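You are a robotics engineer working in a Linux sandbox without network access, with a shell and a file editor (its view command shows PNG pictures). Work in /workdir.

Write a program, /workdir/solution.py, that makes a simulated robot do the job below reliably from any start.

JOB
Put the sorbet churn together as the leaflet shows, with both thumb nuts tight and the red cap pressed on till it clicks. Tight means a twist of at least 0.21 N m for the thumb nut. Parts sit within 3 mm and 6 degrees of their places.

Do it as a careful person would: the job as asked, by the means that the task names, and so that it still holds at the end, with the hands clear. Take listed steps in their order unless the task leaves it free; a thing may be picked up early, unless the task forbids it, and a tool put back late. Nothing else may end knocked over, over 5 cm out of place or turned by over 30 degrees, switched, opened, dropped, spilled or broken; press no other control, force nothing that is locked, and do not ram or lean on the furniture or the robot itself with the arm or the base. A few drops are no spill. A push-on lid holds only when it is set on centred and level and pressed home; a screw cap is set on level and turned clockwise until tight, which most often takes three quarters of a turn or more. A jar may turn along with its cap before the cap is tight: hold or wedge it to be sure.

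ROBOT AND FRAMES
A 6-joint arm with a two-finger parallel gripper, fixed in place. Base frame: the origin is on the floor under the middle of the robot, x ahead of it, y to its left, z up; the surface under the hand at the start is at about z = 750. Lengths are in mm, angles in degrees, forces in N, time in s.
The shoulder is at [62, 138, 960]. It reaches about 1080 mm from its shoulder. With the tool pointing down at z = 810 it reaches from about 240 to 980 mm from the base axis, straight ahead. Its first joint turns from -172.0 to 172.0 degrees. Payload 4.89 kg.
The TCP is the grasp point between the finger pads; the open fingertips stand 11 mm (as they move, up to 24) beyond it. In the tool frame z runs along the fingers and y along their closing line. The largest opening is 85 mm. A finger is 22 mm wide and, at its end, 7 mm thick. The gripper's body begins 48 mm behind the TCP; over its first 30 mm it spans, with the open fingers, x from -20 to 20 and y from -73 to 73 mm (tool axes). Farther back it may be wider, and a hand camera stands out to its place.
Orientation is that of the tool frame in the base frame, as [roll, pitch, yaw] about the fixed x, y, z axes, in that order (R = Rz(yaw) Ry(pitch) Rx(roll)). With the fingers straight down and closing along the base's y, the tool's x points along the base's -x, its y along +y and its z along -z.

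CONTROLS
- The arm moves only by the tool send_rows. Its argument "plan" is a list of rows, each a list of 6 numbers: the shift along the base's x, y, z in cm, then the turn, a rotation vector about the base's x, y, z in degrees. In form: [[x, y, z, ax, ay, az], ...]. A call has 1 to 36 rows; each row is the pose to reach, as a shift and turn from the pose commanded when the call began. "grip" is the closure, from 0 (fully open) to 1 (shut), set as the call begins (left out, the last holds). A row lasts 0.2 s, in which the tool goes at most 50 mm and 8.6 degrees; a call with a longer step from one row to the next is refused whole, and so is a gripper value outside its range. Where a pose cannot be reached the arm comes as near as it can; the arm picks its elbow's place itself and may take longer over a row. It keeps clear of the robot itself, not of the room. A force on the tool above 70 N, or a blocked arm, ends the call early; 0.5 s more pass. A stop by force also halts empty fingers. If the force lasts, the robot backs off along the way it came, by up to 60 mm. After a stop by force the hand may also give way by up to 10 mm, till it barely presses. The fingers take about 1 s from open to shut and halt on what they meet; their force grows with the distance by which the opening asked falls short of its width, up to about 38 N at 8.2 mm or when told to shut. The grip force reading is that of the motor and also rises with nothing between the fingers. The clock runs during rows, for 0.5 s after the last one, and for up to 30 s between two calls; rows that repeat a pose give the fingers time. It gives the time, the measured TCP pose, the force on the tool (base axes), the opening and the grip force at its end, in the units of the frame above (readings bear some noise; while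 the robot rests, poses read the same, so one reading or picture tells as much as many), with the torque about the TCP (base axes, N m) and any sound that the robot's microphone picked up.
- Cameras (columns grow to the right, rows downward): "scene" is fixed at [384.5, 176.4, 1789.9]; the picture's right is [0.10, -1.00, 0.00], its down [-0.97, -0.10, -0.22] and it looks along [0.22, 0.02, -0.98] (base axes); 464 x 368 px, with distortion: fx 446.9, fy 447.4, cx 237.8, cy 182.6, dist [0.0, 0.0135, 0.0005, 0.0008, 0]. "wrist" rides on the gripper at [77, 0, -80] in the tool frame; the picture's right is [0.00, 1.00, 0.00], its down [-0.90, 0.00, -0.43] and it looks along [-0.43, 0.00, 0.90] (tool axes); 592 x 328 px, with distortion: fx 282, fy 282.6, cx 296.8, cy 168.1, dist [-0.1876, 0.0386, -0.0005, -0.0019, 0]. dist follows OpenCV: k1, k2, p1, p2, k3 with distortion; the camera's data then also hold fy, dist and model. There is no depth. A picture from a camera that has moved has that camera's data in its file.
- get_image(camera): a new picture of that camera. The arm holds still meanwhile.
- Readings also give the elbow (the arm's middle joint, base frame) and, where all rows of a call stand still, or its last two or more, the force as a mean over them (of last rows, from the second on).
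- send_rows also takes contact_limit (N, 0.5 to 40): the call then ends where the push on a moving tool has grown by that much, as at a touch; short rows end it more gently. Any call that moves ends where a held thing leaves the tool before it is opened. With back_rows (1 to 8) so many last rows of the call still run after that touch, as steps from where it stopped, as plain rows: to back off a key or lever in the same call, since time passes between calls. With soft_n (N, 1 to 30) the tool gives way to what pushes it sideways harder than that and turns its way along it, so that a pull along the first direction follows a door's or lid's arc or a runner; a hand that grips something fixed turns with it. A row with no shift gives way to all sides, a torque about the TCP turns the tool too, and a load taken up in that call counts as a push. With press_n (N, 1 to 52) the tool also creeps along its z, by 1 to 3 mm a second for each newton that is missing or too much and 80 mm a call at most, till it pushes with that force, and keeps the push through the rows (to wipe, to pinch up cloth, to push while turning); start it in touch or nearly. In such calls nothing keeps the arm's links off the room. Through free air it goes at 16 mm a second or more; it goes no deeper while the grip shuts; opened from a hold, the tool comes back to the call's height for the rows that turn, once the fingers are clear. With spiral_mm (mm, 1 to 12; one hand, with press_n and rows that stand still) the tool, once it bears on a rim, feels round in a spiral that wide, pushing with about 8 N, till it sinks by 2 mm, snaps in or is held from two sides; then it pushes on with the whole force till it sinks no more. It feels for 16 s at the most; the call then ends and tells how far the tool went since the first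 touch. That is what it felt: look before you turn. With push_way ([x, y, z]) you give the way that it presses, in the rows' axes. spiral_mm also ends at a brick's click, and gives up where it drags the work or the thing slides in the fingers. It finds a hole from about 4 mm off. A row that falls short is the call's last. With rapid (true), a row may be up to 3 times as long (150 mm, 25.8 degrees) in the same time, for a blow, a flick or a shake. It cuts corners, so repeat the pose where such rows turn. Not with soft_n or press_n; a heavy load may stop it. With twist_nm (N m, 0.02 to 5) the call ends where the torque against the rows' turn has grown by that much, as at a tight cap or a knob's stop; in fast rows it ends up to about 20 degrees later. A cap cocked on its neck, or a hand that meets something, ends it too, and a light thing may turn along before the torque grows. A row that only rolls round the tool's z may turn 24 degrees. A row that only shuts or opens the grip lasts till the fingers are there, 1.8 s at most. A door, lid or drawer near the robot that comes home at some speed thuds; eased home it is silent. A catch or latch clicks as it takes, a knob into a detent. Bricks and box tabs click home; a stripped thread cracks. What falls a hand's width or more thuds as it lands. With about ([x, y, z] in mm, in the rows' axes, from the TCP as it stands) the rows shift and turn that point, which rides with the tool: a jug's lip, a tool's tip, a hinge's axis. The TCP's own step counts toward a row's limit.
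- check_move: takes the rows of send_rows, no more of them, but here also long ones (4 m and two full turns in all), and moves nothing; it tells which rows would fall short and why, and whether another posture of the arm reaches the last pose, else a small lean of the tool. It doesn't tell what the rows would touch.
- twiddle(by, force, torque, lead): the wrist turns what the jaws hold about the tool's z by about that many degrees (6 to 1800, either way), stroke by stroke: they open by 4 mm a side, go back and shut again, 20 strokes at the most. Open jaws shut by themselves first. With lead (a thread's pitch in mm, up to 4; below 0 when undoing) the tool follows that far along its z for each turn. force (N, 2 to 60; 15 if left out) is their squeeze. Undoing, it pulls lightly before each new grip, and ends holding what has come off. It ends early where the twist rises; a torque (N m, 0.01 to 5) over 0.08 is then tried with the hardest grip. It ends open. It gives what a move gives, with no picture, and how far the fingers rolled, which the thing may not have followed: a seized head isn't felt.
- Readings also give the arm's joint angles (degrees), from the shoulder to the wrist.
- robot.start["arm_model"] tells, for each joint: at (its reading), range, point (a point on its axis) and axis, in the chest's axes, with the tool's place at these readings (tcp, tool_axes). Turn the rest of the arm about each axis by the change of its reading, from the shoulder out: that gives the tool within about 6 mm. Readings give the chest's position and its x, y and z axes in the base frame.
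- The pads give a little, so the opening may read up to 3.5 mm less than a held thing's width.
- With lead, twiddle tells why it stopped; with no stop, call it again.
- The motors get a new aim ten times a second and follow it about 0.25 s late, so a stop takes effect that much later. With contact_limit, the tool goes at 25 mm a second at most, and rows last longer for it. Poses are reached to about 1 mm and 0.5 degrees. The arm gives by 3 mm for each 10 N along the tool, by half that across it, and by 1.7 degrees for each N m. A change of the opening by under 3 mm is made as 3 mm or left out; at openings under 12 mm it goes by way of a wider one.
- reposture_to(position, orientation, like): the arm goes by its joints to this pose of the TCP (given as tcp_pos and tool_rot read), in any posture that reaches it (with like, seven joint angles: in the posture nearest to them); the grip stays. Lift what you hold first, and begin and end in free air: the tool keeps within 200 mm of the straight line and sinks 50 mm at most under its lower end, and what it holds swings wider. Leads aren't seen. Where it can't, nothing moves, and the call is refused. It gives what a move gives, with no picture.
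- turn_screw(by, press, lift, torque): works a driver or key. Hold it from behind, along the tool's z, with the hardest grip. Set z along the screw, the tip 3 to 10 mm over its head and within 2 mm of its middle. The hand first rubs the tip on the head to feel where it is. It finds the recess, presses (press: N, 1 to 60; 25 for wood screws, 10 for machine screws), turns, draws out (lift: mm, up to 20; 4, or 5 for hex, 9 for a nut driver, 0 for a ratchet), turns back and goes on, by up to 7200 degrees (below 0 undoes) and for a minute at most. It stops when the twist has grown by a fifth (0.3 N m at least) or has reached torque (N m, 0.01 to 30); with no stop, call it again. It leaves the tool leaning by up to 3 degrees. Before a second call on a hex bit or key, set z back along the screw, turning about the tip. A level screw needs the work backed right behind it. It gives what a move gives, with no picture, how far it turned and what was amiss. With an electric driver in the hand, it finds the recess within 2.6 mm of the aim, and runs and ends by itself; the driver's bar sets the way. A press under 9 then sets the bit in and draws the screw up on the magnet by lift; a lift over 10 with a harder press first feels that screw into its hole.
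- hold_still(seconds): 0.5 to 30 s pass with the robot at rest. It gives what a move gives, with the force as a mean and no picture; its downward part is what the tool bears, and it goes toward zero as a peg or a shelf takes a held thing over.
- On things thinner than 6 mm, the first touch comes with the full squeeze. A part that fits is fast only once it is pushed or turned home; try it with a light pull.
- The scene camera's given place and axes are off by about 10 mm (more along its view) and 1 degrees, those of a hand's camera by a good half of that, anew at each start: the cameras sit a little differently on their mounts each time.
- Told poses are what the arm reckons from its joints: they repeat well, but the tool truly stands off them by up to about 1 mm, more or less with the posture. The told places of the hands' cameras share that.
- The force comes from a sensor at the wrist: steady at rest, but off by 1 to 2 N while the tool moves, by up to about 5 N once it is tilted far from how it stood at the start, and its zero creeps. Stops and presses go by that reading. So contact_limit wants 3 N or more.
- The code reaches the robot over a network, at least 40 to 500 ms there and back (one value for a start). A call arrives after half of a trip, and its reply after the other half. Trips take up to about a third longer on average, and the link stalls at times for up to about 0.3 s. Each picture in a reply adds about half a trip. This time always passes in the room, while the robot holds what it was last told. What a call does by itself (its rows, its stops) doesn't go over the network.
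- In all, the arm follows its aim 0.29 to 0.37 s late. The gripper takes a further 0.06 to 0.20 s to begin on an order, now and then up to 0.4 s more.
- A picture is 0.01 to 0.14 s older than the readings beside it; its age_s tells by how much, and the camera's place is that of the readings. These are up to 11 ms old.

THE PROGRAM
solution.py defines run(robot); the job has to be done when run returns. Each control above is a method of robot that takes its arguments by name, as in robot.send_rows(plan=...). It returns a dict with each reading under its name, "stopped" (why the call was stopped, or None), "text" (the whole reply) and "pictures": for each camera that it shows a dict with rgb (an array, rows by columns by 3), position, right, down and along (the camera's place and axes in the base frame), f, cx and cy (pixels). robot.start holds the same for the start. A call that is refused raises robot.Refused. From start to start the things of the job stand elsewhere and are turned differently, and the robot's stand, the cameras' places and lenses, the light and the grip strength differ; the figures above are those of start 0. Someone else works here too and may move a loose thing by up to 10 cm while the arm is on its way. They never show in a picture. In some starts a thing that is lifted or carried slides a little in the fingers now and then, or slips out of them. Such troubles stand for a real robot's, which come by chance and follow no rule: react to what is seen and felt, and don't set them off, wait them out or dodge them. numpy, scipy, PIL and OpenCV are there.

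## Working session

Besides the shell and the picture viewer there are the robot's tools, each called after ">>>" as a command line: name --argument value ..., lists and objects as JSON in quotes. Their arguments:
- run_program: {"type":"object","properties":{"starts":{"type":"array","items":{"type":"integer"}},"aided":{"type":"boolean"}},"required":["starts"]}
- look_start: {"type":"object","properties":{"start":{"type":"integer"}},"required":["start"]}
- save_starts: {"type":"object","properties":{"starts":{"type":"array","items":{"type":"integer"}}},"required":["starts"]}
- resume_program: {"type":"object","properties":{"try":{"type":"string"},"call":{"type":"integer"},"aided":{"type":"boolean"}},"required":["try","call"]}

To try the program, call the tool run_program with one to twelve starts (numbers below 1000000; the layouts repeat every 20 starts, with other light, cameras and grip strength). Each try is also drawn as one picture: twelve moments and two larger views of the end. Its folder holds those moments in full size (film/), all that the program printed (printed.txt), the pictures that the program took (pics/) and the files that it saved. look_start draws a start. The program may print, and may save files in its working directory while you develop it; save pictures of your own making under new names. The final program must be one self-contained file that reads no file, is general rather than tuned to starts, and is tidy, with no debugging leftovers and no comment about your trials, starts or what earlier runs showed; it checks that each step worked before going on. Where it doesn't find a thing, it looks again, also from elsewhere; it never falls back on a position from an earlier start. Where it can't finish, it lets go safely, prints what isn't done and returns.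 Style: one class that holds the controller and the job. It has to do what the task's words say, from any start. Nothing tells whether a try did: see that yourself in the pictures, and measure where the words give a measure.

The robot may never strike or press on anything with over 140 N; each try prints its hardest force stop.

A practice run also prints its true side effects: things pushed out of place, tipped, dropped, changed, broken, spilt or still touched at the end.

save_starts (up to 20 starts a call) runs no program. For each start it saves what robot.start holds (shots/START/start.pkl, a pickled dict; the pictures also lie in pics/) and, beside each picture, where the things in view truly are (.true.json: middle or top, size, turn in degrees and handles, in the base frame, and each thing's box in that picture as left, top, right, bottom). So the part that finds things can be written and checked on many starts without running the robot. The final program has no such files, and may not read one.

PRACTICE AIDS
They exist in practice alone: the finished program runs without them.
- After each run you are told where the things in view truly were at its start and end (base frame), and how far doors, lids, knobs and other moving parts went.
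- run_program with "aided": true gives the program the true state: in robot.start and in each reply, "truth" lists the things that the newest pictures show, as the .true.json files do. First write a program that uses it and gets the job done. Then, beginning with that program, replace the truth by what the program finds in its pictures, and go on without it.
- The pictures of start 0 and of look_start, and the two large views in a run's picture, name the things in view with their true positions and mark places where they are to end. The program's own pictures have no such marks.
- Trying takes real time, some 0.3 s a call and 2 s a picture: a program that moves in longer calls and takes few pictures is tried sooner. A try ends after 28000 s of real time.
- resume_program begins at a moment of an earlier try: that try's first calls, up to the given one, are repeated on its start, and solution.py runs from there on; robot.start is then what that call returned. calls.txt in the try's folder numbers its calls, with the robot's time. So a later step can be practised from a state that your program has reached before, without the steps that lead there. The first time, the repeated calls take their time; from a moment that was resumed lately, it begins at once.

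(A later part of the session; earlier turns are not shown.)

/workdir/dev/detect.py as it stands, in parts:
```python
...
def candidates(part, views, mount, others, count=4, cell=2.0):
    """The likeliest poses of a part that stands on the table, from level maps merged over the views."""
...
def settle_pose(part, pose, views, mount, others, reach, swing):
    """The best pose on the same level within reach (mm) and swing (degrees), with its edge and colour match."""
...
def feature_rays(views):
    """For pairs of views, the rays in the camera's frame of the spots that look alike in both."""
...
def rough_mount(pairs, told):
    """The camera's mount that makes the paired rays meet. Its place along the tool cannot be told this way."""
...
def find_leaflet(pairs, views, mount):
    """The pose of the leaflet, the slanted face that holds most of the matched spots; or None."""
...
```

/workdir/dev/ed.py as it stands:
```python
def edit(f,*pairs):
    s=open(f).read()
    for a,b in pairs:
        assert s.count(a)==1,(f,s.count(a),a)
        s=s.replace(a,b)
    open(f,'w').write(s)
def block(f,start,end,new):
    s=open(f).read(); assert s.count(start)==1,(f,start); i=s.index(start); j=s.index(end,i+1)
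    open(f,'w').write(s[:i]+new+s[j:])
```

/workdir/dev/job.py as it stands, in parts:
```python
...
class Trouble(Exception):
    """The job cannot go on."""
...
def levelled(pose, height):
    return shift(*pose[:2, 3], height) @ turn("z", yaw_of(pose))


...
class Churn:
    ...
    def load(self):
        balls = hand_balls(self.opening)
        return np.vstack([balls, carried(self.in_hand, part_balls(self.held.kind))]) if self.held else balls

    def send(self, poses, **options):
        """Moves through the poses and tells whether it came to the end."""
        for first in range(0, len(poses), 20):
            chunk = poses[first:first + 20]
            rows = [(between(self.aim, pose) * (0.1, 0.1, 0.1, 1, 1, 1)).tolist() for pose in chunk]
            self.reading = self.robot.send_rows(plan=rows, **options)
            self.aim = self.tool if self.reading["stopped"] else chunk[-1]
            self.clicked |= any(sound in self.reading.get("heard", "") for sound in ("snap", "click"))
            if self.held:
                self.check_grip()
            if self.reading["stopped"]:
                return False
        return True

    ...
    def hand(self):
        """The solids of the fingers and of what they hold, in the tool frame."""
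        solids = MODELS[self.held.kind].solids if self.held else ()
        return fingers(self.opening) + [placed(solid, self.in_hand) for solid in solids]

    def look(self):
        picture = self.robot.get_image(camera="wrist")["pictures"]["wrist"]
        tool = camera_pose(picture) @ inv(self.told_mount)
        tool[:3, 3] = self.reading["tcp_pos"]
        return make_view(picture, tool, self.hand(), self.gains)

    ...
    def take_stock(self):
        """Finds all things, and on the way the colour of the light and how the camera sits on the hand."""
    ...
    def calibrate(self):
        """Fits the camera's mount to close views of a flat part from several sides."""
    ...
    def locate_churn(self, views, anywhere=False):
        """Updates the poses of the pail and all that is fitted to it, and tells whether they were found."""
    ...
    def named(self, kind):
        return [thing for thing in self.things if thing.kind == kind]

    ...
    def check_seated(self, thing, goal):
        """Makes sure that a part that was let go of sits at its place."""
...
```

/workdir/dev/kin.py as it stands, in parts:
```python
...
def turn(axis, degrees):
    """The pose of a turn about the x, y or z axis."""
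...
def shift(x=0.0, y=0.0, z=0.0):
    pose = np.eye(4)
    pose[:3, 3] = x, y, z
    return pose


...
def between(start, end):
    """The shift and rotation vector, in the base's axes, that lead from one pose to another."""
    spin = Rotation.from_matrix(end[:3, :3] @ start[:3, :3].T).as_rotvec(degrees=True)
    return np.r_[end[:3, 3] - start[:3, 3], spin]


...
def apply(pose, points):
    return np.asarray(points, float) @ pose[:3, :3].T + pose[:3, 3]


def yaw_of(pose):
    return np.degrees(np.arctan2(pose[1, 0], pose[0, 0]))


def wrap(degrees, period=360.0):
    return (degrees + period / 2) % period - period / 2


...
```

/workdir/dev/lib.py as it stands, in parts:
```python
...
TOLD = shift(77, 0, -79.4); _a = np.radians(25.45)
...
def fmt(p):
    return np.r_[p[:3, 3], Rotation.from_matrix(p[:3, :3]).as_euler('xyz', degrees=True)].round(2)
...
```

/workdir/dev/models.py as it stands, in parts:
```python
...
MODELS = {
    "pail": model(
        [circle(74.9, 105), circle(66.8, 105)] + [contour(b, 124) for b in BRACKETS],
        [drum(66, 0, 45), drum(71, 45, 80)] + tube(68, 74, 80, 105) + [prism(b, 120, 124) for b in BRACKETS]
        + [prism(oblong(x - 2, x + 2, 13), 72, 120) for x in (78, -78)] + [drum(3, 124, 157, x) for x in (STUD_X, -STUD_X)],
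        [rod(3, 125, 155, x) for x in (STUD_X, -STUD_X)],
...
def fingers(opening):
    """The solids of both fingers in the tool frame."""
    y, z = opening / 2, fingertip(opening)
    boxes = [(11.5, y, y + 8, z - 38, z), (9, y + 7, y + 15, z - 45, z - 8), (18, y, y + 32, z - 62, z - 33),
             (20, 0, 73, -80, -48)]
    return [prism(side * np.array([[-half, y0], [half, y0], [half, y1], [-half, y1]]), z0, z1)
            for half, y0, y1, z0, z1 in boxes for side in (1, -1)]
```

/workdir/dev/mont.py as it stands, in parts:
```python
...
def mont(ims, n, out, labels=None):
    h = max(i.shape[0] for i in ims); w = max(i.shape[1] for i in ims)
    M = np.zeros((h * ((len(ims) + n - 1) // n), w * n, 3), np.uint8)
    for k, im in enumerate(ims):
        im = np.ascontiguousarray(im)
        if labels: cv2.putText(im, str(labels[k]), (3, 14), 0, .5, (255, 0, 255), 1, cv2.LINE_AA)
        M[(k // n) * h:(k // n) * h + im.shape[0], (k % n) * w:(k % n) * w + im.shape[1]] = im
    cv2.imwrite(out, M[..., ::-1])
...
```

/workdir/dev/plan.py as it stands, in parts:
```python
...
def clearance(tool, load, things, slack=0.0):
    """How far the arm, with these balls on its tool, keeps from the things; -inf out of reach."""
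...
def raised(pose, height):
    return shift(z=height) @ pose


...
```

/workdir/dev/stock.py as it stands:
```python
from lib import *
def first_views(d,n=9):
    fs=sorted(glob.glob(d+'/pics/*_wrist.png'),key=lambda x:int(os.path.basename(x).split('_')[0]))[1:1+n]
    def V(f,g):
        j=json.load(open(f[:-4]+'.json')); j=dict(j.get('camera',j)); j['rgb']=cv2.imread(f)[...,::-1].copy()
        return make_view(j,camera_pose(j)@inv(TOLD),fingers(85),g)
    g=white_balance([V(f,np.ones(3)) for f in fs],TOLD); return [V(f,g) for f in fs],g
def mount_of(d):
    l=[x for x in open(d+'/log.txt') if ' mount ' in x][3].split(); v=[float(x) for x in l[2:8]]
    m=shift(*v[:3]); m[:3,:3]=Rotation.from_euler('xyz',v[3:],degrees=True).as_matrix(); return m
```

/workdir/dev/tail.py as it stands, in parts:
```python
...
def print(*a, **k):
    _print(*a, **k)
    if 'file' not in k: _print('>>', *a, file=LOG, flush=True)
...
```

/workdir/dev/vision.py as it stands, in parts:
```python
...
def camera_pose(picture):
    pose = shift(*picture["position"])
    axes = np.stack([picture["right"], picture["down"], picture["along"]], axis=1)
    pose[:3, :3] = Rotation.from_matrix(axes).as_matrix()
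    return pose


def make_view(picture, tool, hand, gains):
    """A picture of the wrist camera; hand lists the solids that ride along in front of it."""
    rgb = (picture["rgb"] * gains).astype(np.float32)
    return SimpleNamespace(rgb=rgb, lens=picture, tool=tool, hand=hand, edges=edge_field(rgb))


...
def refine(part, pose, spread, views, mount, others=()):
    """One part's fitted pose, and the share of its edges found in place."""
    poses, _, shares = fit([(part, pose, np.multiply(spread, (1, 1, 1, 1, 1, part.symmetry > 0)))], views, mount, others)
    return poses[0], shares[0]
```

>>> run_program --starts '[500,501,502,503,504,505,506,507,508,509,510,511]'

```text
start 500: the program ran to its end; ended at 1123 s after 428 calls; force stops 0; side effects: none; picture: runs/058_start500/film.png
truly, at the start (base frame, mm): churn pail middle [718.0, 169.0, 828.0], turned -103.0 degrees; churn canister middle [870.0, 458.0, 800.0], turned 85.0 degrees; churn dasher middle [755.0, 528.0, 825.0], turned -158.0 degrees; canister lid middle [673.0, 366.0, 762.0], turned 34.0 degrees; gear bridge middle [574.0, 157.0, 773.0], turned -92.0 degrees; large gear middle [682.0, -49.0, 760.0], turned 3.0 degrees; small gear middle [789.0, -105.0, 778.0], turned -37.0 degrees; churn crank middle [592.0, -31.0, 772.0], turned 3.0 degrees; thumb nut middle [537.0, 357.0, 758.0], turned -152.0 degrees; thumb nut middle [576.0, -120.0, 758.0], turned -70.0 degrees; shaft cap middle [516.0, 202.0, 757.0], turned 96.0 degrees
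truly, at the end (base frame, mm): churn pail middle [718.0, 170.0, 828.0], turned -103.0 degrees; churn canister middle [718.0, 169.0, 814.0], turned -111.0 degrees; canister lid middle [719.0, 169.0, 869.0], turned 21.0 degrees; gear bridge middle [719.0, 169.0, 898.0], turned 77.0 degrees; large gear middle [720.0, 170.0, 901.0], turned 76.0 degrees; small gear middle [729.0, 213.0, 919.0], turned -103.0 degrees; churn crank middle [735.0, 240.0, 949.0], turned 77.0 degrees; thumb nut middle [738.0, 255.0, 899.0], turned -143.0 degrees; thumb nut middle [699.0, 84.0, 899.0], turned 7.0 degrees; shaft cap middle [719.0, 170.0, 918.0], turned 82.0 degrees
Trying again: the canister is not where it was.
The churn is put together.

start 501: the program ran to its end; ended at 1103 s after 392 calls; force stops 0; side effects: none; picture: runs/058_start501/film.png
truly, at the start (base frame, mm): churn pail middle [673.0, 206.0, 828.0], turned -88.0 degrees; churn canister middle [597.0, 510.0, 800.0], turned -11.0 degrees; churn dasher middle [805.0, 491.0, 825.0], turned -148.0 degrees; canister lid middle [583.0, 384.0, 762.0], turned -66.0 degrees; gear bridge middle [532.0, 169.0, 773.0], turned -76.0 degrees; large gear middle [710.0, -66.0, 760.0], turned 20.0 degrees; small gear middle [531.0, -124.0, 778.0], turned -18.0 degrees; churn crank middle [622.0, -6.0, 772.0], turned -67.0 degrees; thumb nut middle [594.0, -80.0, 758.0], turned 102.0 degrees; thumb nut middle [513.0, -13.0, 758.0], turned 169.0 degrees; shaft cap middle [484.0, -84.0, 757.0], turned -177.0 degrees
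truly, at the end (base frame, mm): churn pail middle [673.0, 206.0, 828.0], turned -88.0 degrees; churn canister middle [674.0, 207.0, 814.0], turned -39.0 degrees; canister lid middle [673.0, 206.0, 869.0], turned -95.0 degrees; gear bridge middle [674.0, 207.0, 898.0], turned 92.0 degrees; large gear middle [673.0, 207.0, 901.0], turned 1.0 degrees; small gear middle [672.0, 251.0, 919.0], turned 93.0 degrees; churn crank middle [670.0, 278.0, 949.0], turned 93.0 degrees; thumb nut middle [676.0, 118.0, 899.0], turned -9.0 degrees; thumb nut middle [670.0, 294.0, 899.0], turned -127.0 degrees; shaft cap middle [673.0, 206.0, 918.0], turned -131.0 degrees
The churn is put together.

start 502: the program ran to its end; ended at 1292 s after 487 calls; force stops 0; side effects: none; picture: runs/058_start502/film.png
truly, at the start (base frame, mm): churn pail middle [767.0, 278.0, 828.0], turned -90.0 degrees; churn canister middle [779.0, 437.0, 800.0], turned 175.0 degrees; churn dasher middle [907.0, 502.0, 825.0], turned 65.0 degrees; canister lid middle [629.0, 497.0, 762.0], turned -101.0 degrees; gear bridge middle [652.0, 289.0, 773.0], turned -89.0 degrees; large gear middle [709.0, 46.0, 760.0], turned -68.0 degrees; small gear middle [883.0, 363.0, 778.0], turned -36.0 degrees; churn crank middle [600.0, 42.0, 772.0], turned -51.0 degrees; thumb nut middle [595.0, 153.0, 758.0], turned -51.0 degrees; thumb nut middle [684.0, -65.0, 758.0], turned -82.0 degrees; shaft cap middle [802.0, -1.0, 757.0], turned -61.0 degrees
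truly, at the end (base frame, mm): churn pail middle [767.0, 278.0, 828.0], turned -90.0 degrees; churn canister middle [767.0, 279.0, 814.0], turned 146.0 degrees; canister lid middle [768.0, 279.0, 869.0], turned -115.0 degrees; gear bridge middle [767.0, 279.0, 898.0], turned -90.0 degrees; large gear middle [767.0, 279.0, 901.0], turned -89.0 degrees; small gear middle [768.0, 234.0, 919.0], turned -178.0 degrees; churn crank middle [769.0, 206.0, 949.0], turned -88.0 degrees; thumb nut middle [767.0, 190.0, 899.0], turned -11.0 degrees; thumb nut middle [766.0, 366.0, 899.0], turned -44.0 degrees; shaft cap middle [768.0, 279.0, 918.0], turned -30.0 degrees
Trying again: the nut has slipped out of the fingers.
Trying again: the nut has slipped out of the fingers.
Trying again: the nut has slipped out of the fingers.
The churn is put together.

start 503: the program ran to its end; ended at 1095 s after 427 calls; force stops 0; side effects: none; picture: runs/058_start503/film.png
truly, at the start (base frame, mm): churn pail middle [681.0, 290.0, 828.0], turned -176.0 degrees; churn canister middle [816.0, 518.0, 800.0], turned 178.0 degrees; churn dasher middle [663.0, 551.0, 825.0], turned -122.0 degrees; canister lid middle [545.0, 508.0, 762.0], turned 163.0 degrees; gear bridge middle [514.0, 293.0, 773.0], turned -84.0 degrees; large gear middle [746.0, 137.0, 760.0], turned -86.0 degrees; small gear middle [592.0, 14.0, 778.0], turned 120.0 degrees; churn crank middle [650.0, 144.0, 772.0], turned 127.0 degrees; thumb nut middle [534.0, 75.0, 758.0], turned 177.0 degrees; thumb nut middle [658.0, 23.0, 758.0], turned -91.0 degrees; shaft cap middle [483.0, 32.0, 757.0], turned 117.0 degrees
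truly, at the end (base frame, mm): churn pail middle [682.0, 290.0, 828.0], turned -176.0 degrees; churn canister middle [681.0, 289.0, 814.0], turned -85.0 degrees; canister lid middle [681.0, 289.0, 869.0], turned 148.0 degrees; gear bridge middle [681.0, 290.0, 898.0], turned -176.0 degrees; large gear middle [682.0, 289.0, 901.0], turned -87.0 degrees; small gear middle [637.0, 287.0, 919.0], turned 95.0 degrees; churn crank middle [610.0, 284.0, 949.0], turned -175.0 degrees; thumb nut middle [594.0, 285.0, 899.0], turned 173.0 degrees; thumb nut middle [770.0, 296.0, 899.0], turned -99.0 degrees; shaft cap middle [682.0, 289.0, 918.0], turned 151.0 degrees
Trying again: the canister has slipped out of the fingers.
The churn is put together.

start 504: the program ran to its end; ended at 1024 s after 359 calls; force stops 0; side effects: none; picture: runs/058_start504/film.png
truly, at the start (base frame, mm): churn pail middle [703.0, 271.0, 828.0], turned 103.0 degrees; churn canister middle [846.0, 532.0, 800.0], turned -122.0 degrees; churn dasher middle [690.0, 524.0, 825.0], turned 85.0 degrees; canister lid middle [531.0, 512.0, 762.0], turned -15.0 degrees; gear bridge middle [555.0, 314.0, 773.0], turned -82.0 degrees; large gear middle [712.0, 50.0, 760.0], turned -170.0 degrees; small gear middle [559.0, -34.0, 778.0], turned -93.0 degrees; churn crank middle [481.0, 224.0, 772.0], turned 106.0 degrees; thumb nut middle [549.0, 43.0, 758.0], turned -48.0 degrees; thumb nut middle [476.0, 417.0, 758.0], turned 37.0 degrees; shaft cap middle [481.0, 69.0, 757.0], turned -6.0 degrees
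truly, at the end (base frame, mm): churn pail middle [704.0, 272.0, 828.0], turned 103.0 degrees; churn canister middle [704.0, 272.0, 814.0], turned -5.0 degrees; canister lid middle [705.0, 272.0, 869.0], turned -31.0 degrees; gear bridge middle [704.0, 273.0, 898.0], turned 103.0 degrees; large gear middle [705.0, 271.0, 901.0], turned -76.0 degrees; small gear middle [694.0, 316.0, 919.0], turned 14.0 degrees; churn crank middle [687.0, 343.0, 949.0], turned 104.0 degrees; thumb nut middle [724.0, 186.0, 899.0], turned -117.0 degrees; thumb nut middle [683.0, 357.0, 899.0], turned 59.0 degrees; shaft cap middle [704.0, 272.0, 918.0], turned 23.0 degrees
The churn is put together.

start 505: the program ran to its end; ended at 1003 s after 354 calls; force stops 0; side effects: none; picture: runs/058_start505/film.png
truly, at the start (base frame, mm): churn pail middle [625.0, 310.0, 828.0], turned -90.0 degrees; churn canister middle [624.0, 499.0, 800.0], turned -78.0 degrees; churn dasher middle [769.0, 633.0, 825.0], turned 61.0 degrees; canister lid middle [490.0, 595.0, 762.0], turned 19.0 degrees; gear bridge middle [489.0, 366.0, 773.0], turned -79.0 degrees; large gear middle [479.0, 97.0, 760.0], turned -167.0 degrees; small gear middle [658.0, 149.0, 778.0], turned -5.0 degrees; churn crank middle [690.0, 50.0, 772.0], turned -89.0 degrees; thumb nut middle [571.0, 119.0, 758.0], turned 159.0 degrees; thumb nut middle [488.0, 186.0, 758.0], turned -104.0 degrees; shaft cap middle [579.0, 65.0, 757.0], turned 72.0 degrees
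truly, at the end (base frame, mm): churn pail middle [625.0, 310.0, 828.0], turned -89.0 degrees; churn canister middle [625.0, 310.0, 814.0], turned -92.0 degrees; canister lid middle [625.0, 310.0, 869.0], turned -11.0 degrees; gear bridge middle [625.0, 310.0, 898.0], turned -89.0 degrees; large gear middle [625.0, 310.0, 901.0], turned -89.0 degrees; small gear middle [625.0, 266.0, 919.0], turned -179.0 degrees; churn crank middle [626.0, 238.0, 949.0], turned -89.0 degrees; thumb nut middle [625.0, 222.0, 899.0], turned -159.0 degrees; thumb nut middle [624.0, 398.0, 899.0], turned -71.0 degrees; shaft cap middle [625.0, 310.0, 918.0], turned 103.0 degrees
The churn is put together.

start 506: the program ran to its end; ended at 1140 s after 383 calls; force stops 0; side effects: none; picture: runs/058_start506/film.png
truly, at the start (base frame, mm): churn pail middle [703.0, 380.0, 828.0], turned -91.0 degrees; churn canister middle [747.0, 568.0, 800.0], turned -105.0 degrees; churn dasher middle [723.0, 687.0, 825.0], turned 81.0 degrees; canister lid middle [633.0, 578.0, 762.0], turned 91.0 degrees; gear bridge middle [574.0, 294.0, 773.0], turned -96.0 degrees; large gear middle [567.0, 79.0, 760.0], turned -64.0 degrees; small gear middle [837.0, 470.0, 778.0], turned 97.0 degrees; churn crank middle [738.0, 73.0, 772.0], turned -5.0 degrees; thumb nut middle [834.0, 115.0, 758.0], turned -43.0 degrees; thumb nut middle [646.0, 106.0, 758.0], turned 121.0 degrees; shaft cap middle [817.0, 326.0, 757.0], turned 6.0 degrees
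truly, at the end (base frame, mm): churn pail middle [702.0, 380.0, 828.0], turned -90.0 degrees; churn canister middle [702.0, 380.0, 814.0], turned -119.0 degrees; canister lid middle [702.0, 380.0, 869.0], turned 77.0 degrees; gear bridge middle [702.0, 380.0, 898.0], turned -90.0 degrees; large gear middle [701.0, 380.0, 901.0], turned 0.0 degrees; churn crank middle [738.0, 73.0, 772.0], turned -5.0 degrees; thumb nut middle [702.0, 468.0, 899.0], turned -10.0 degrees; thumb nut middle [703.0, 292.0, 899.0], turned 164.0 degrees; shaft cap middle [702.0, 379.0, 918.0], turned 22.0 degrees
Trying again: the canister has slipped out of the fingers.
Trying again: the small gear has slipped out of the fingers.
Not done: the fallen small gear cannot be gripped where it stands. Not fitted: crank, small gear.

start 507: the program ran to its end; ended at 1162 s after 406 calls; force stops 0; side effects: none; picture: runs/058_start507/film.png
truly, at the start (base frame, mm): churn pail middle [815.0, 281.0, 828.0], turned -90.0 degrees; churn canister middle [968.0, 491.0, 800.0], turned -22.0 degrees; churn dasher middle [646.0, 280.0, 825.0], turned 158.0 degrees; canister lid middle [765.0, 472.0, 762.0], turned -13.0 degrees; gear bridge middle [625.0, -37.0, 773.0], turned 86.0 degrees; large gear middle [849.0, 103.0, 760.0], turned 92.0 degrees; small gear middle [727.0, -50.0, 778.0], turned 83.0 degrees; churn crank middle [735.0, 124.0, 772.0], turned -172.0 degrees; thumb nut middle [708.0, 43.0, 758.0], turned -72.0 degrees; thumb nut middle [728.0, -133.0, 758.0], turned -179.0 degrees; shaft cap middle [864.0, -16.0, 757.0], turned -57.0 degrees
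truly, at the end (base frame, mm): churn pail middle [814.0, 281.0, 828.0], turned -90.0 degrees; churn canister middle [814.0, 281.0, 814.0], turned 54.0 degrees; canister lid middle [814.0, 281.0, 869.0], turned -27.0 degrees; gear bridge middle [814.0, 281.0, 898.0], turned -90.0 degrees; large gear middle [814.0, 281.0, 901.0], turned 91.0 degrees; small gear middle [815.0, 236.0, 919.0], turned -178.0 degrees; churn crank middle [815.0, 209.0, 949.0], turned -88.0 degrees; thumb nut middle [815.0, 193.0, 899.0], turned -8.0 degrees; thumb nut middle [814.0, 369.0, 899.0], turned -99.0 degrees; shaft cap middle [814.0, 281.0, 918.0], turned -30.0 degrees
Trying again: the cap is not where it was.
The churn is put together.

start 508: the program ran to its end; ended at 843 s after 263 calls; force stops 0; side effects: none; picture: runs/058_start508/film.png
truly, at the start (base frame, mm): churn pail middle [804.0, 375.0, 828.0], turned -84.0 degrees; churn canister middle [898.0, 554.0, 800.0], turned -120.0 degrees; churn dasher middle [771.0, 666.0, 825.0], turned -80.0 degrees; canister lid middle [637.0, 606.0, 762.0], turned -96.0 degrees; gear bridge middle [613.0, 315.0, 773.0], turned 100.0 degrees; large gear middle [810.0, 187.0, 760.0], turned -83.0 degrees; small gear middle [711.0, 136.0, 778.0], turned -15.0 degrees; churn crank middle [592.0, 111.0, 772.0], turned -96.0 degrees; thumb nut middle [679.0, 484.0, 758.0], turned 62.0 degrees; thumb nut middle [844.0, 10.0, 758.0], turned 37.0 degrees; shaft cap middle [880.0, 233.0, 757.0], turned 12.0 degrees
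truly, at the end (base frame, mm): churn pail middle [802.0, 375.0, 828.0], turned -86.0 degrees; churn canister middle [803.0, 374.0, 814.0], turned -45.0 degrees; churn dasher middle [802.0, 375.0, 843.0], turned -86.0 degrees; canister lid middle [802.0, 375.0, 869.0], turned -106.0 degrees; gear bridge middle [802.0, 374.0, 898.0], turned 94.0 degrees; large gear middle [810.0, 187.0, 760.0], turned -83.0 degrees; small gear middle [711.0, 136.0, 778.0], turned -15.0 degrees; churn crank middle [592.0, 111.0, 772.0], turned -96.0 degrees; thumb nut middle [796.0, 462.0, 899.0], turned 115.0 degrees; thumb nut middle [809.0, 287.0, 899.0], turned 67.0 degrees; shaft cap middle [880.0, 233.0, 757.0], turned 12.0 degrees
Trying again: the bridge has slipped out of the fingers.
Not done: the nut is not seen at its place. Not fitted: large gear, crank, cap, small gear.

start 509: the program ran to its end; ended at 1046 s after 392 calls; force stops 0; side effects: none; picture: runs/058_start509/film.png
truly, at the start (base frame, mm): churn pail middle [752.0, 377.0, 828.0], turned -93.0 degrees; churn canister middle [768.0, 543.0, 800.0], turned 92.0 degrees; churn dasher middle [878.0, 552.0, 825.0], turned 64.0 degrees; canister lid middle [573.0, 645.0, 762.0], turned 57.0 degrees; gear bridge middle [577.0, 465.0, 773.0], turned -113.0 degrees; large gear middle [600.0, 231.0, 760.0], turned -78.0 degrees; small gear middle [621.0, 66.0, 778.0], turned 145.0 degrees; churn crank middle [728.0, 42.0, 772.0], turned 175.0 degrees; thumb nut middle [806.0, 129.0, 758.0], turned -100.0 degrees; thumb nut middle [742.0, 195.0, 758.0], turned -26.0 degrees; shaft cap middle [739.0, 108.0, 757.0], turned 28.0 degrees
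truly, at the end (base frame, mm): churn pail middle [752.0, 377.0, 828.0], turned -93.0 degrees; churn canister middle [753.0, 377.0, 814.0], turned 57.0 degrees; canister lid middle [752.0, 377.0, 869.0], turned 25.0 degrees; gear bridge middle [752.0, 376.0, 898.0], turned -93.0 degrees; large gear middle [752.0, 377.0, 901.0], turned -3.0 degrees; small gear middle [749.0, 331.0, 919.0], turned 86.0 degrees; churn crank middle [748.0, 304.0, 949.0], turned -94.0 degrees; thumb nut middle [747.0, 289.0, 899.0], turned -72.0 degrees; thumb nut middle [757.0, 465.0, 899.0], turned -14.0 degrees; shaft cap middle [752.0, 377.0, 918.0], turned 56.0 degrees
Trying again: the canister has slipped out of the fingers.
The churn is put together.

start 510: the program ran to its end; ended at 1100 s after 391 calls; force stops 0; side effects: none; picture: runs/058_start510/film.png
truly, at the start (base frame, mm): churn pail middle [725.0, 232.0, 828.0], turned -163.0 degrees; churn canister middle [769.0, 423.0, 800.0], turned 95.0 degrees; churn dasher middle [675.0, 560.0, 825.0], turned -34.0 degrees; canister lid middle [566.0, 400.0, 762.0], turned -166.0 degrees; gear bridge middle [532.0, 143.0, 773.0], turned -90.0 degrees; large gear middle [772.0, 63.0, 760.0], turned -105.0 degrees; small gear middle [676.0, 9.0, 778.0], turned 72.0 degrees; churn crank middle [803.0, -43.0, 772.0], turned 74.0 degrees; thumb nut middle [672.0, 393.0, 758.0], turned 140.0 degrees; thumb nut middle [711.0, -52.0, 758.0], turned 47.0 degrees; shaft cap middle [810.0, -128.0, 757.0], turned -146.0 degrees
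truly, at the end (base frame, mm): churn pail middle [725.0, 232.0, 828.0], turned -163.0 degrees; churn canister middle [726.0, 232.0, 814.0], turned 82.0 degrees; canister lid middle [725.0, 232.0, 869.0], turned 176.0 degrees; gear bridge middle [725.0, 232.0, 898.0], turned 17.0 degrees; large gear middle [725.0, 232.0, 901.0], turned -73.0 degrees; small gear middle [768.0, 245.0, 919.0], turned 107.0 degrees; churn crank middle [794.0, 253.0, 949.0], turned 17.0 degrees; thumb nut middle [641.0, 206.0, 899.0], turned 100.0 degrees; thumb nut middle [809.0, 258.0, 899.0], turned 40.0 degrees; shaft cap middle [725.0, 232.0, 918.0], turned -144.0 degrees
Trying again: the bridge is not where it was.
The churn is put together.

start 511: the program ran to its end; ended at 1143 s after 361 calls; force stops 0; side effects: none; picture: runs/058_start511/film.png
truly, at the start (base frame, mm): churn pail middle [740.0, 214.0, 828.0], turned 14.0 degrees; churn canister middle [825.0, 390.0, 800.0], turned -145.0 degrees; churn dasher middle [766.0, 523.0, 825.0], turned -143.0 degrees; canister lid middle [604.0, 405.0, 762.0], turned -52.0 degrees; gear bridge middle [582.0, 223.0, 773.0], turned -90.0 degrees; large gear middle [797.0, -35.0, 760.0], turned 140.0 degrees; small gear middle [556.0, 85.0, 778.0], turned 91.0 degrees; churn crank middle [670.0, -7.0, 772.0], turned 67.0 degrees; thumb nut middle [530.0, 145.0, 758.0], turned 17.0 degrees; thumb nut middle [593.0, -97.0, 758.0], turned -138.0 degrees; shaft cap middle [565.0, -26.0, 757.0], turned 39.0 degrees
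truly, at the end (base frame, mm): churn pail middle [740.0, 214.0, 828.0], turned 14.0 degrees; churn canister middle [741.0, 215.0, 814.0], turned -148.0 degrees; canister lid middle [741.0, 215.0, 869.0], turned -69.0 degrees; gear bridge middle [741.0, 215.0, 898.0], turned 14.0 degrees; large gear middle [741.0, 216.0, 901.0], turned -166.0 degrees; small gear middle [784.0, 226.0, 919.0], turned 104.0 degrees; churn crank middle [810.0, 232.0, 949.0], turned 14.0 degrees; thumb nut middle [826.0, 235.0, 899.0], turned 4.0 degrees; thumb nut middle [655.0, 193.0, 899.0], turned -118.0 degrees; shaft cap middle [741.0, 216.0, 918.0], turned 54.0 degrees
The churn is put together.
```

View /workdir/runs/058_start506/film.png

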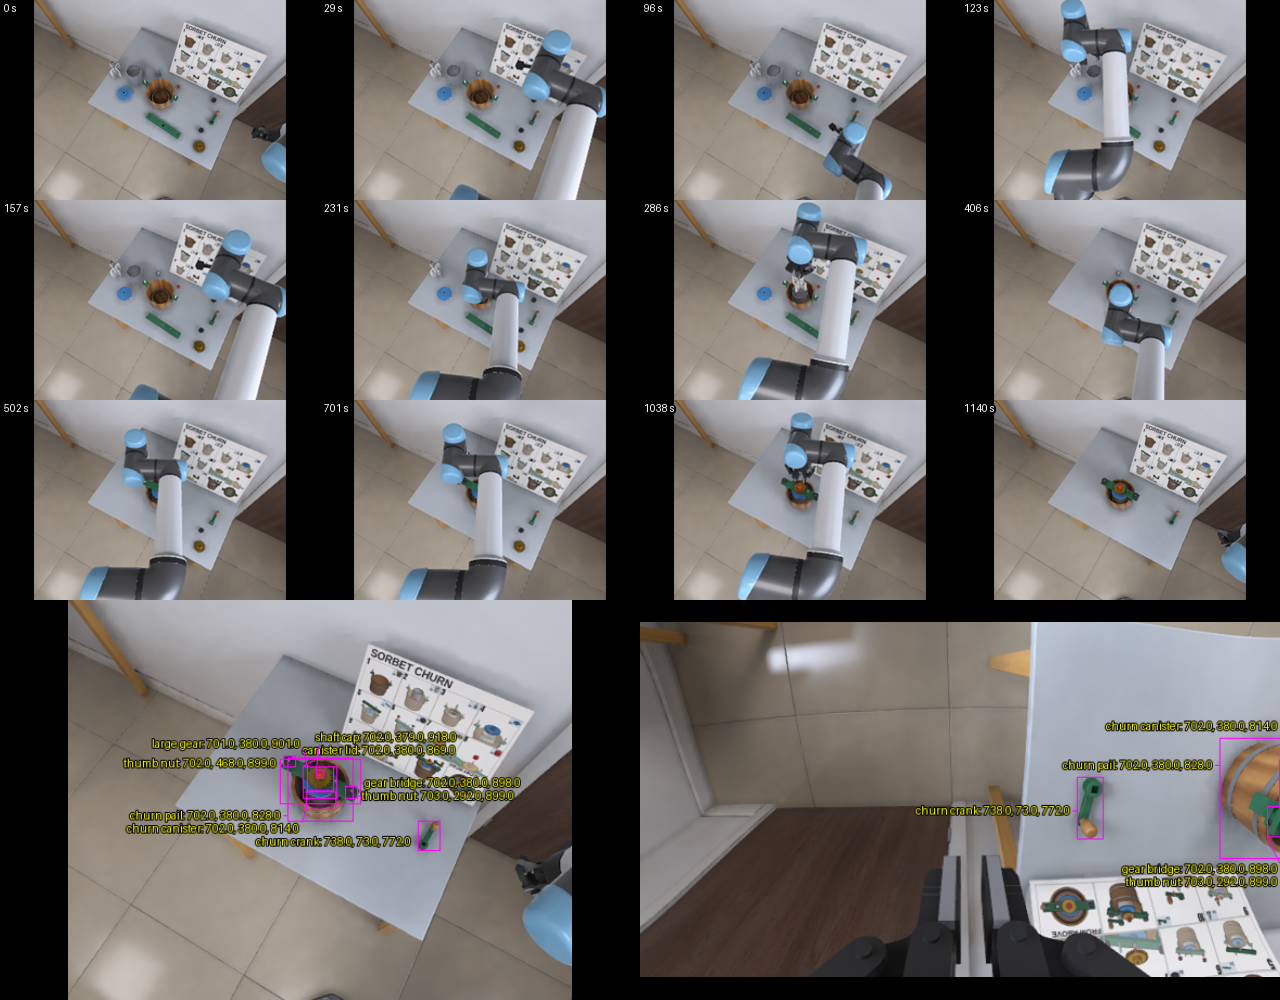

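View /workdir/runs/058_start508/film.png

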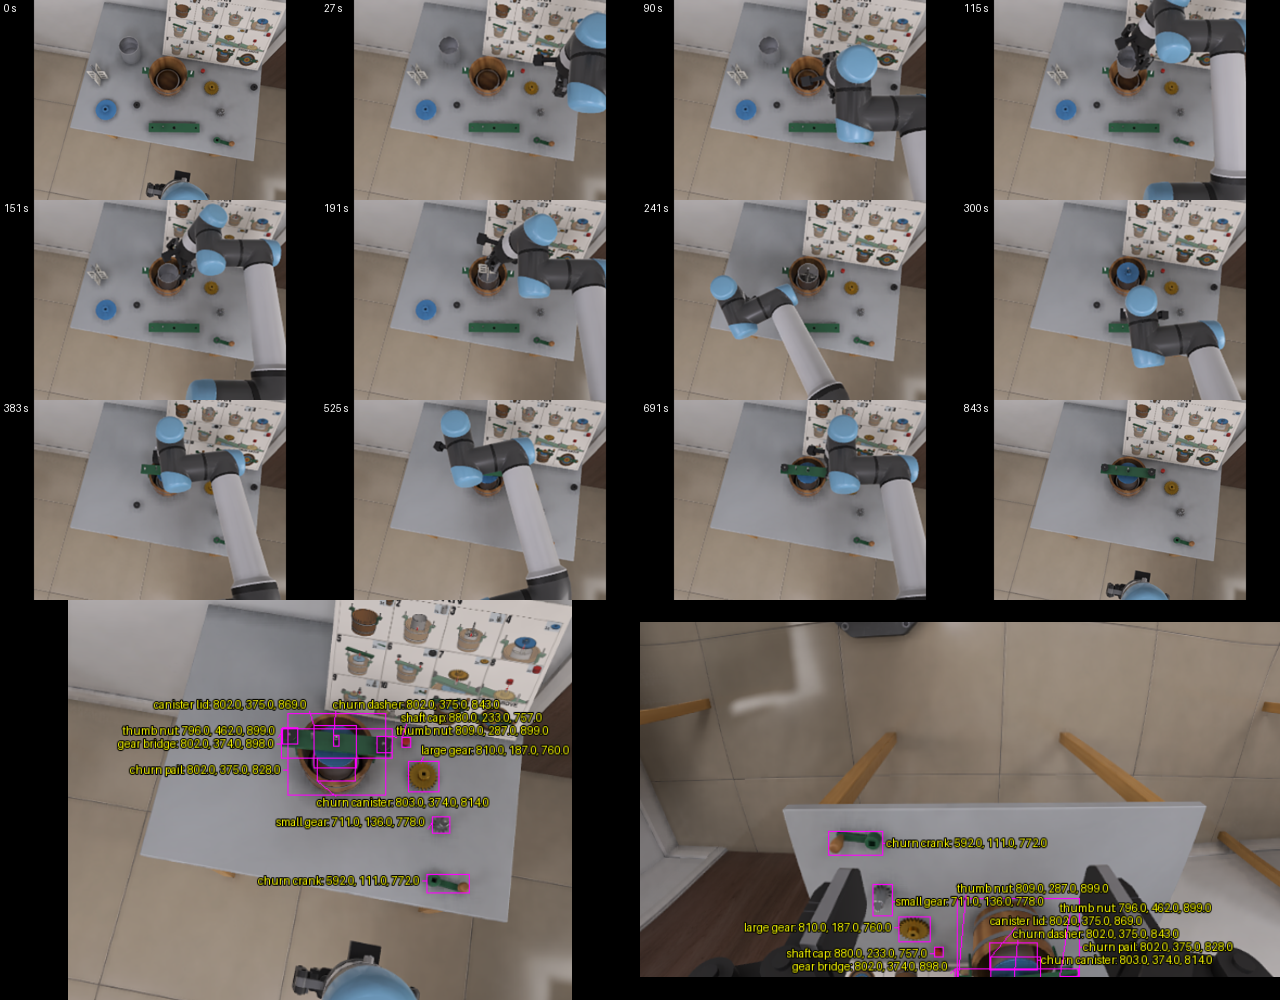

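```bash
cd /workdir/runs; sed -n 150,263p 058_start508/calls.txt | tr '\n' ';' | sed 's/send_rows/sr/g; s/get_image/IMG/g'; echo; echo; sed -n 335,383p 058_start506/calls.txt | tr '\n' ';'| sed 's/send_rows/sr/g; s/get_image/IMG/g'; cat ../dev/kin.py
```

```text
150 320.9 s IMG;151 324.4 s sr;152 324.5 s IMG;153 328.0 s sr;154 328.1 s IMG;155 331.6 s sr;156 331.7 s IMG;157 343.4 s sr;158 344.5 s sr;159 348.8 s sr;160 348.9 s IMG;161 350.9 s sr;162 350.9 s IMG;163 352.9 s sr;164 354.3 s sr;165 355.6 s sr;166 359.6 s sr;167 361.3 s sr;168 362.4 s sr;169 362.5 s IMG;170 364.6 s sr;171 367.9 s sr;172 368.2 s IMG;173 371.8 s sr;174 371.9 s IMG;175 373.1 s sr;176 377.8 s sr;177 382.5 s sr;178 383.7 s sr;179 385.3 s sr;180 386.4 s sr;181 388.8 s sr;182 390.5 s sr;183 391.6 s sr;184 392.9 s sr;185 393.0 s IMG;186 394.8 s sr;187 395.9 s sr;188 400.2 s sr;189 400.3 s IMG;190 401.9 s sr;191 401.9 s IMG;192 403.2 s sr;193 407.3 s sr;194 409.0 s sr;195 410.1 s sr;196 410.1 s IMG;197 412.1 s sr;198 416.9 s sr;199 418.0 s sr;200 418.1 s IMG;201 421.0 s sr;202 421.1 s IMG;203 422.3 s sr;204 423.6 s sr;205 424.9 s sr;206 426.2 s sr;207 429.3 s sr;208 473.2 s twiddle;209 474.3 s sr;210 525.1 s twiddle;211 526.2 s sr;212 577.7 s twiddle;213 578.8 s sr;214 601.0 s twiddle;215 602.0 s sr;216 603.1 s sr;217 605.6 s sr;218 607.3 s sr;219 608.4 s sr;220 609.6 s sr;221 609.7 s IMG;222 611.5 s sr;223 612.6 s sr;224 617.3 s sr;225 617.4 s IMG;226 619.0 s sr;227 619.0 s IMG;228 620.3 s sr;229 624.4 s sr;230 626.1 s sr;231 627.1 s sr;232 627.2 s IMG;233 629.3 s sr;234 634.0 s sr;235 635.1 s sr;236 635.2 s IMG;237 637.3 s sr;238 637.3 s IMG;239 638.6 s sr;240 639.9 s sr;241 641.2 s sr;242 642.5 s sr;243 643.7 s sr;244 647.0 s sr;245 691.3 s twiddle;246 692.4 s sr;247 744.5 s twiddle;248 745.5 s sr;249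 797.3 s twiddle;250 798.4 s sr;251 822.8 s twiddle;252 823.9 s sr;253 825.0 s sr;254 827.5 s sr;255 829.4 s sr;256 830.4 s sr;257 831.7 s sr;258 831.8 s IMG;259 834.6 s sr;260 834.6 s IMG;261 839.1 s sr;262 839.1 s IMG;263 843.3 s sr;

335 1021.8 s sr;336 1025.0 s sr;337 1026.5 s sr;338 1028.0 s sr;339 1029.5 s sr;340 1031.0 s sr;341 1032.7 s sr;342 1034.4 s sr;343 1035.7 s sr;344 1038.4 s sr;345 1040.5 s sr;346 1041.9 s sr;347 1043.4 s sr;348 1043.8 s IMG;349 1046.2 s sr;350 1047.7 s sr;351 1050.6 s sr;352 1050.8 s IMG;353 1052.8 s sr;354 1053.0 s IMG;355 1054.8 s sr;356 1056.4 s sr;357 1058.0 s sr;358 1062.3 s sr;359 1064.2 s sr;360 1065.5 s sr;361 1065.7 s IMG;362 1068.2 s sr;363 1070.5 s sr;364 1075.5 s sr;365 1076.8 s sr;366 1077.0 s IMG;367 1080.5 s sr;368 1080.7 s IMG;369 1084.1 s sr;370 1084.4 s IMG;371 1087.0 s sr;372 1087.2 s IMG;373 1090.3 s sr;374 1090.5 s IMG;375 1095.2 s sr;376 1095.4 s IMG;377 1099.3 s sr;378 1099.5 s IMG;379 1103.5 s sr;380 1103.7 s IMG;381 1107.5 s sr;382 1107.8 s IMG;383 1139.8 s sr;# Poses and the arm

def turn(axis, degrees):
    """The pose of a turn about the x, y or z axis."""
    pose = np.eye(4)
    i, j = {"x": (1, 2), "y": (2, 0), "z": (0, 1)}[axis]
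    c, s = np.cos(np.radians(degrees)), np.sin(np.radians(degrees))
    pose[i, i], pose[i, j], pose[j, i], pose[j, j] = c, -s, s, c
    return pose


def shift(x=0.0, y=0.0, z=0.0):
    pose = np.eye(4)
    pose[:3, 3] = x, y, z
    return pose


def nudge(six):
    """The pose of a shift (mm) and a rotation vector (degrees)."""
    pose = shift(*six[:3])
    pose[:3, :3] = Rotation.from_rotvec(six[3:], degrees=True).as_matrix()
    return pose


def between(start, end):
    """The shift and rotation vector, in the base's axes, that lead from one pose to another."""
    spin = Rotation.from_matrix(end[:3, :3] @ start[:3, :3].T).as_rotvec(degrees=True)
    return np.r_[end[:3, 3] - start[:3, 3], spin]


def moved(pose, six):
    """A pose after a shift and a turn about its own origin, both in the base's axes."""
    result = shift(*(pose[:3, 3] + six[:3]))
    result[:3, :3] = nudge(six)[:3, :3] @ pose[:3, :3]
    return result


def apply(pose, points):
    return np.asarray(points, float) @ pose[:3, :3].T + pose[:3, 3]


def yaw_of(pose):
    return np.degrees(np.arctan2(pose[1, 0], pose[0, 0]))


def wrap(degrees, period=360.0):
    return (degrees + period / 2) % period - period / 2


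DOWN = turn("y", 180)
ROOT = shift(60, 0, 960)
UPPER_ARM, FOREARM, WRIST, SIDE, HAND = 425.0, 392.0, 100.0, 134.0, 242.1
JOINT_RANGE = np.array([[-160, 160], [-60, 105], [16, 150], [-55, 260], [15, 165], [-168, 168]])


def links(joints):
    """The frames of shoulder, elbow, first wrist joint, second wrist joint and tool."""
    shoulder = ROOT @ turn("z", joints[0]) @ turn("y", joints[1])
    elbow = shoulder @ shift(z=UPPER_ARM) @ turn("y", joints[2])
    pitch = elbow @ shift(z=FOREARM) @ turn("y", -joints[3])
    roll = pitch @ shift(WRIST, SIDE) @ turn("x", 90 - joints[4])
    return shoulder, elbow, pitch, roll, roll @ shift(z=-HAND) @ turn("z", -joints[5]) @ DOWN


def joints_for(tool, slack=0.0):
    """The joint angles of the elbow-up posture for a tool pose, or None out of reach; slack widens their ranges."""
    x, y, z = apply(tool, (0, 0, -HAND)) - ROOT[:3, 3]
    radius = np.hypot(x, y)
    if radius < 2 * SIDE:
        return None
    pan = np.degrees(np.arctan2(y, x) - np.arcsin(SIDE / radius))
    m = turn("z", -pan) @ tool @ DOWN
    pitch, roll, spin = np.arctan2(m[0, 2], m[2, 2]), np.arcsin(-m[1, 2]), np.arctan2(m[1, 0], m[1, 1])
    out, up = np.sqrt(radius ** 2 - SIDE ** 2) - WRIST * np.cos(pitch), z + WRIST * np.sin(pitch)
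    cosine = (out ** 2 + up ** 2 - UPPER_ARM ** 2 - FOREARM ** 2) / (2 * UPPER_ARM * FOREARM)
    if abs(cosine) > 1.1:
        return None
    bend = np.arccos(np.clip(cosine, -1, 1))
    lean = np.arctan2(out, up) - np.arctan2(FOREARM * np.sin(bend), UPPER_ARM + FOREARM * cosine)
    joints = np.r_[pan, np.degrees([lean, bend, lean + bend - pitch, np.pi / 2 - roll, -spin])]
    return joints if np.all((joints + slack > JOINT_RANGE[:, 0]) & (joints - slack < JOINT_RANGE[:, 1])) else None
```

```bash
cd /workdir/dev; cat > t74.py <<'E'
from lib import *
from stock import first_views
d='/workdir/runs/058_start506'
vs,g=first_views(d)
fs=sorted(glob.glob(d+'/pics/*_wrist.png'),key=lambda x:int(os.path.basename(x).split('_')[0]))
def V(f):
    j=json.load(open(f[:-4]+'.json')); j=dict(j.get('camera',j)); j['rgb']=cv2.imread(f)[...,::-1].copy()
    return make_view(j,camera_pose(j)@inv(TOLD),fingers(8),g)
pairs=feature_rays(vs); mount=rough_mount(pairs,TOLD); leaf=find_leaflet(pairs,vs,mount)
views=[V(f) for f in fs[-9:]]
pail=shift(702,380,750)@turn('z',-90)
others=[('leaflet',leaf),('pail',pail),('canister',shift(702,380,764)),('lid',shift(702,380,857)),('bridge',shift(702,380,875)@turn('z',-90)),('crank',shift(738,73,750)@turn('z',-5)@shift(-26.5))]
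part=MODELS['fallen small gear']
ms=sorted([settle_pose(part,p,views,mount,others,12.,6.) for p in candidates(part,views,mount,others)],key=lambda m:-m[1]*m[2])
for m in ms: print(fmt(m[0]),round(m[1],2),round(m[2],2))
print('leaflet',fmt(leaf))
pickle.dump(dict(others=others,pose=ms[0][0],mount=mount),open('t74.pkl','wb'))
mont([v.rgb[::-1,::-1].clip(0,255).astype(np.uint8) for v in views[4:8]],2,f'{D}/../pics/a.png')
E
python3 t74.py; ls ../runs/*start206* -d
```

```text
[767.44 446.01 750.     0.     0.   158.84] 0.24 0.6
[762.93 489.22 750.     0.     0.    82.99] 0.12 0.75
[740.78 116.95 750.     0.     0.    66.82] 0.1 0.86
[ 394.55 -266.06  750.      0.      0.     75.96] 0.09 0.54
leaflet [878.13 208.91 750.    90.     0.    -0.5 ]
../runs/043_start206
../runs/044_start206
../runs/045_start206
../runs/046_start206
```

View /workdir/pics/a.png

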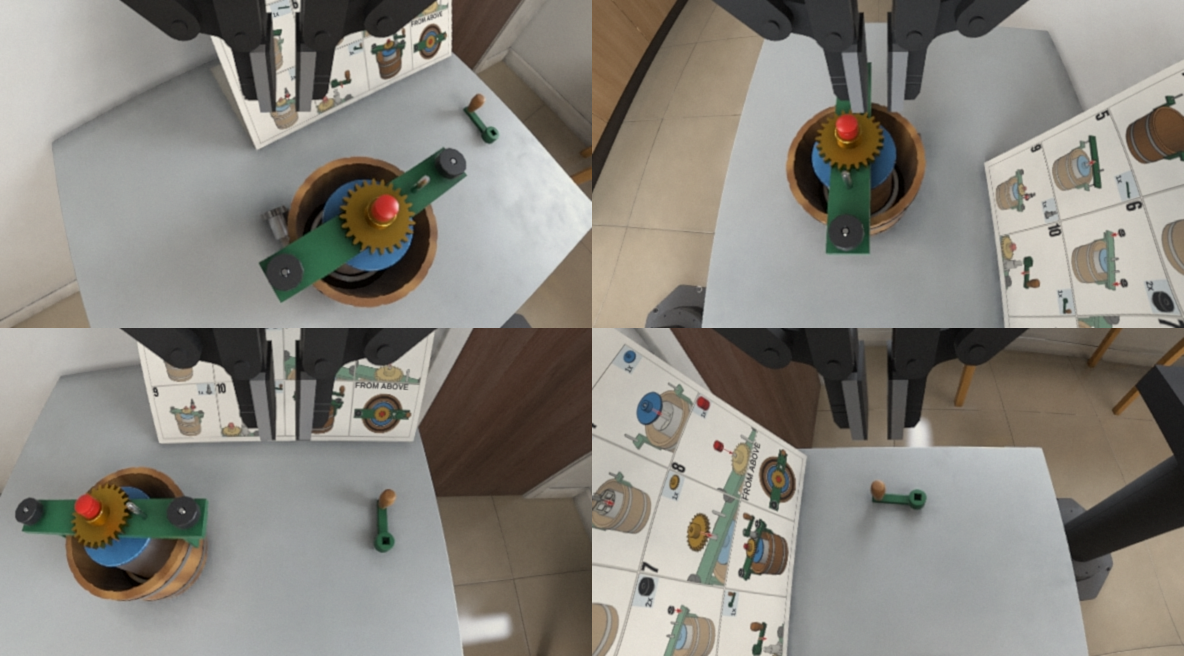

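```bash
cd /workdir/dev; cat > replay.py <<'E'
from lib import *
class Replay(Churn):
    def __init__(self, run):
        d=f'/workdir/runs/{run}'; self.files=sorted(glob.glob(d+'/pics/*_wrist.png'),key=lambda x:int(os.path.basename(x).split('_')[0])); self.k=0
        p=self.pic(); self.told_mount=self.mount=TOLD.copy(); self.aim=camera_pose(p)@inv(TOLD); self.width=85
        self.things, self.built, self.gains = [], [], np.ones(3); self.held = self.in_hand = self.held_width = self.work_area = None
    def pic(self):
        f=self.files[self.k]; self.k+=1; j=json.load(open(f[:-4]+'.json')); j=dict(j.get('camera',j)); j['rgb']=cv2.imread(f)[...,::-1].copy(); return j
    @property
    def opening(self): return self.width
    @property
    def tool(self): return self.aim
    def travel(self, goal): self.aim=goal
    def set_opening(self, w): self.width=w
    def look(self):
        p=self.pic(); return make_view(p,camera_pose(p)@inv(TOLD),self.hand(),self.gains)
def stocked(run):
    c=Replay(run); c.take_stock(); c.built=c.named('pail')
    c.work_area=Delaunay(np.vstack([apply(pose, MODELS[kind].solids[0].corners)[:, :2] for kind, pose in c.others()])); c.calibrate(); return c
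if __name__=='__main__':
    for run in sys.argv[1:]:
        c=stocked(run); print(run,fmt(c.mount),c.k); 
        pickle.dump(dict(mount=c.mount,gains=c.gains,things=c.others(),area=c.work_area.points),open(f'st_{run}.pkl','wb'))
E
python3 replay.py 058_start508 058_start506 043_start206
python3 - <<'E'
from ed import *
block('job.py','    def check_seated(','    # The job','''    def check_seated(self, thing, goal):
        """Makes sure that a part that was let go of sits at its place, which may have shifted along with the pail."""
        self.set_opening(85)
        in_pail = inv(self.built[0].pose) @ goal
        for again, station in enumerate([self.aim] + [raised(self.aim, 30) @ turn("z", yaw) for yaw in (60, -60, 0)]):
            if clearance(station, self.load(), self.others()) > 2:
                self.travel(station)
                views = [self.look()]
                if again and self.locate_churn(views):
                    goal = self.built[0].pose @ in_pail
                    thing.pose = shift(*goal[:3, 3]) @ turn("z", yaw_of(thing.pose))
                pose, share = refine(MODELS[thing.kind], thing.pose, (1, 1, 1, 0, 0, 2), views, self.mount, self.others(thing))
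                if share > 0.25 and np.linalg.norm(between(goal, pose)[:3]) < 3.5:
                    thing.pose = levelled(pose, goal[2, 3])
                    return
        raise Trouble(f"the {thing.kind} is not seen at its place")

''')
E
cat > t75.py <<'E'
from replay import *
import replay
S=pickle.load(open('st_058_start508.pkl','rb')); c=Replay('058_start508'); c.mount,c.gains=S['mount'],S['gains']
T=lambda k,p: SimpleNamespace(kind=k,pose=p)
pail=[p for k,p in S['things'] if k=='pail'][0]
pail=pail if abs(wrap(yaw_of(pail)+84))<90 else pail@turn('z',180)
c.built=[T('pail',pail),T('canister',pail@shift(z=14)),T('dasher',pail@shift(z=17.5)),T('lid',pail@shift(z=107)),T('bridge',pail@shift(z=125)@turn('z',180)),T('nut',pail@shift(-88,0,141)@turn('z',199)),T('nut',shift(809,287,891)@turn('z',67))]
c.things=c.built+[T(k,p) for k,p in S['things'] if k in ('leaflet','large gear','small gear','crank','cap')]
c.k=len(c.files)-3; c.aim=camera_pose(c.pic())@inv(TOLD); c.k-=1
goal=pail@shift(88,0,141); print('tool',fmt(c.aim),'goal',fmt(goal))
import lib
_r=lib.refine
def R(part,pose,*a):
    o=_r(part,pose,*a); print('  refine',fmt(o[0]),round(o[1],2)); return o
lib.refine=R
c.check_seated(c.built[-1],goal); print('seated',fmt(c.built[-1].pose),fmt(c.built[0].pose))
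E
python3 t75.py
```

```text
058_start508 [ 77.51  -5.   -77.02 -25.81   0.43  90.28] 15
058_start506 [ 82.16  -2.82 -78.38 -25.87  -0.07  90.87] 16
043_start206 [ 74.28   3.86 -86.15 -25.24   0.14  90.37] 16
tool [ 810.01  287.95  961.6  -179.67    0.22 -128.34] goal [813.3  287.28 891.     0.     0.   -84.45]
  refine [809.39 286.86 891.12   0.     0.    67.1 ] 0.56
  refine [803.09 374.98 750.     0.     0.   -85.9 ] 0.62
  refine [809.34 287.29 890.92   0.     0.    65.36] 0.58
seated [809.34 287.29 891.     0.     0.    65.36] [803.09 374.98 750.     0.     0.   -85.9 ]
```

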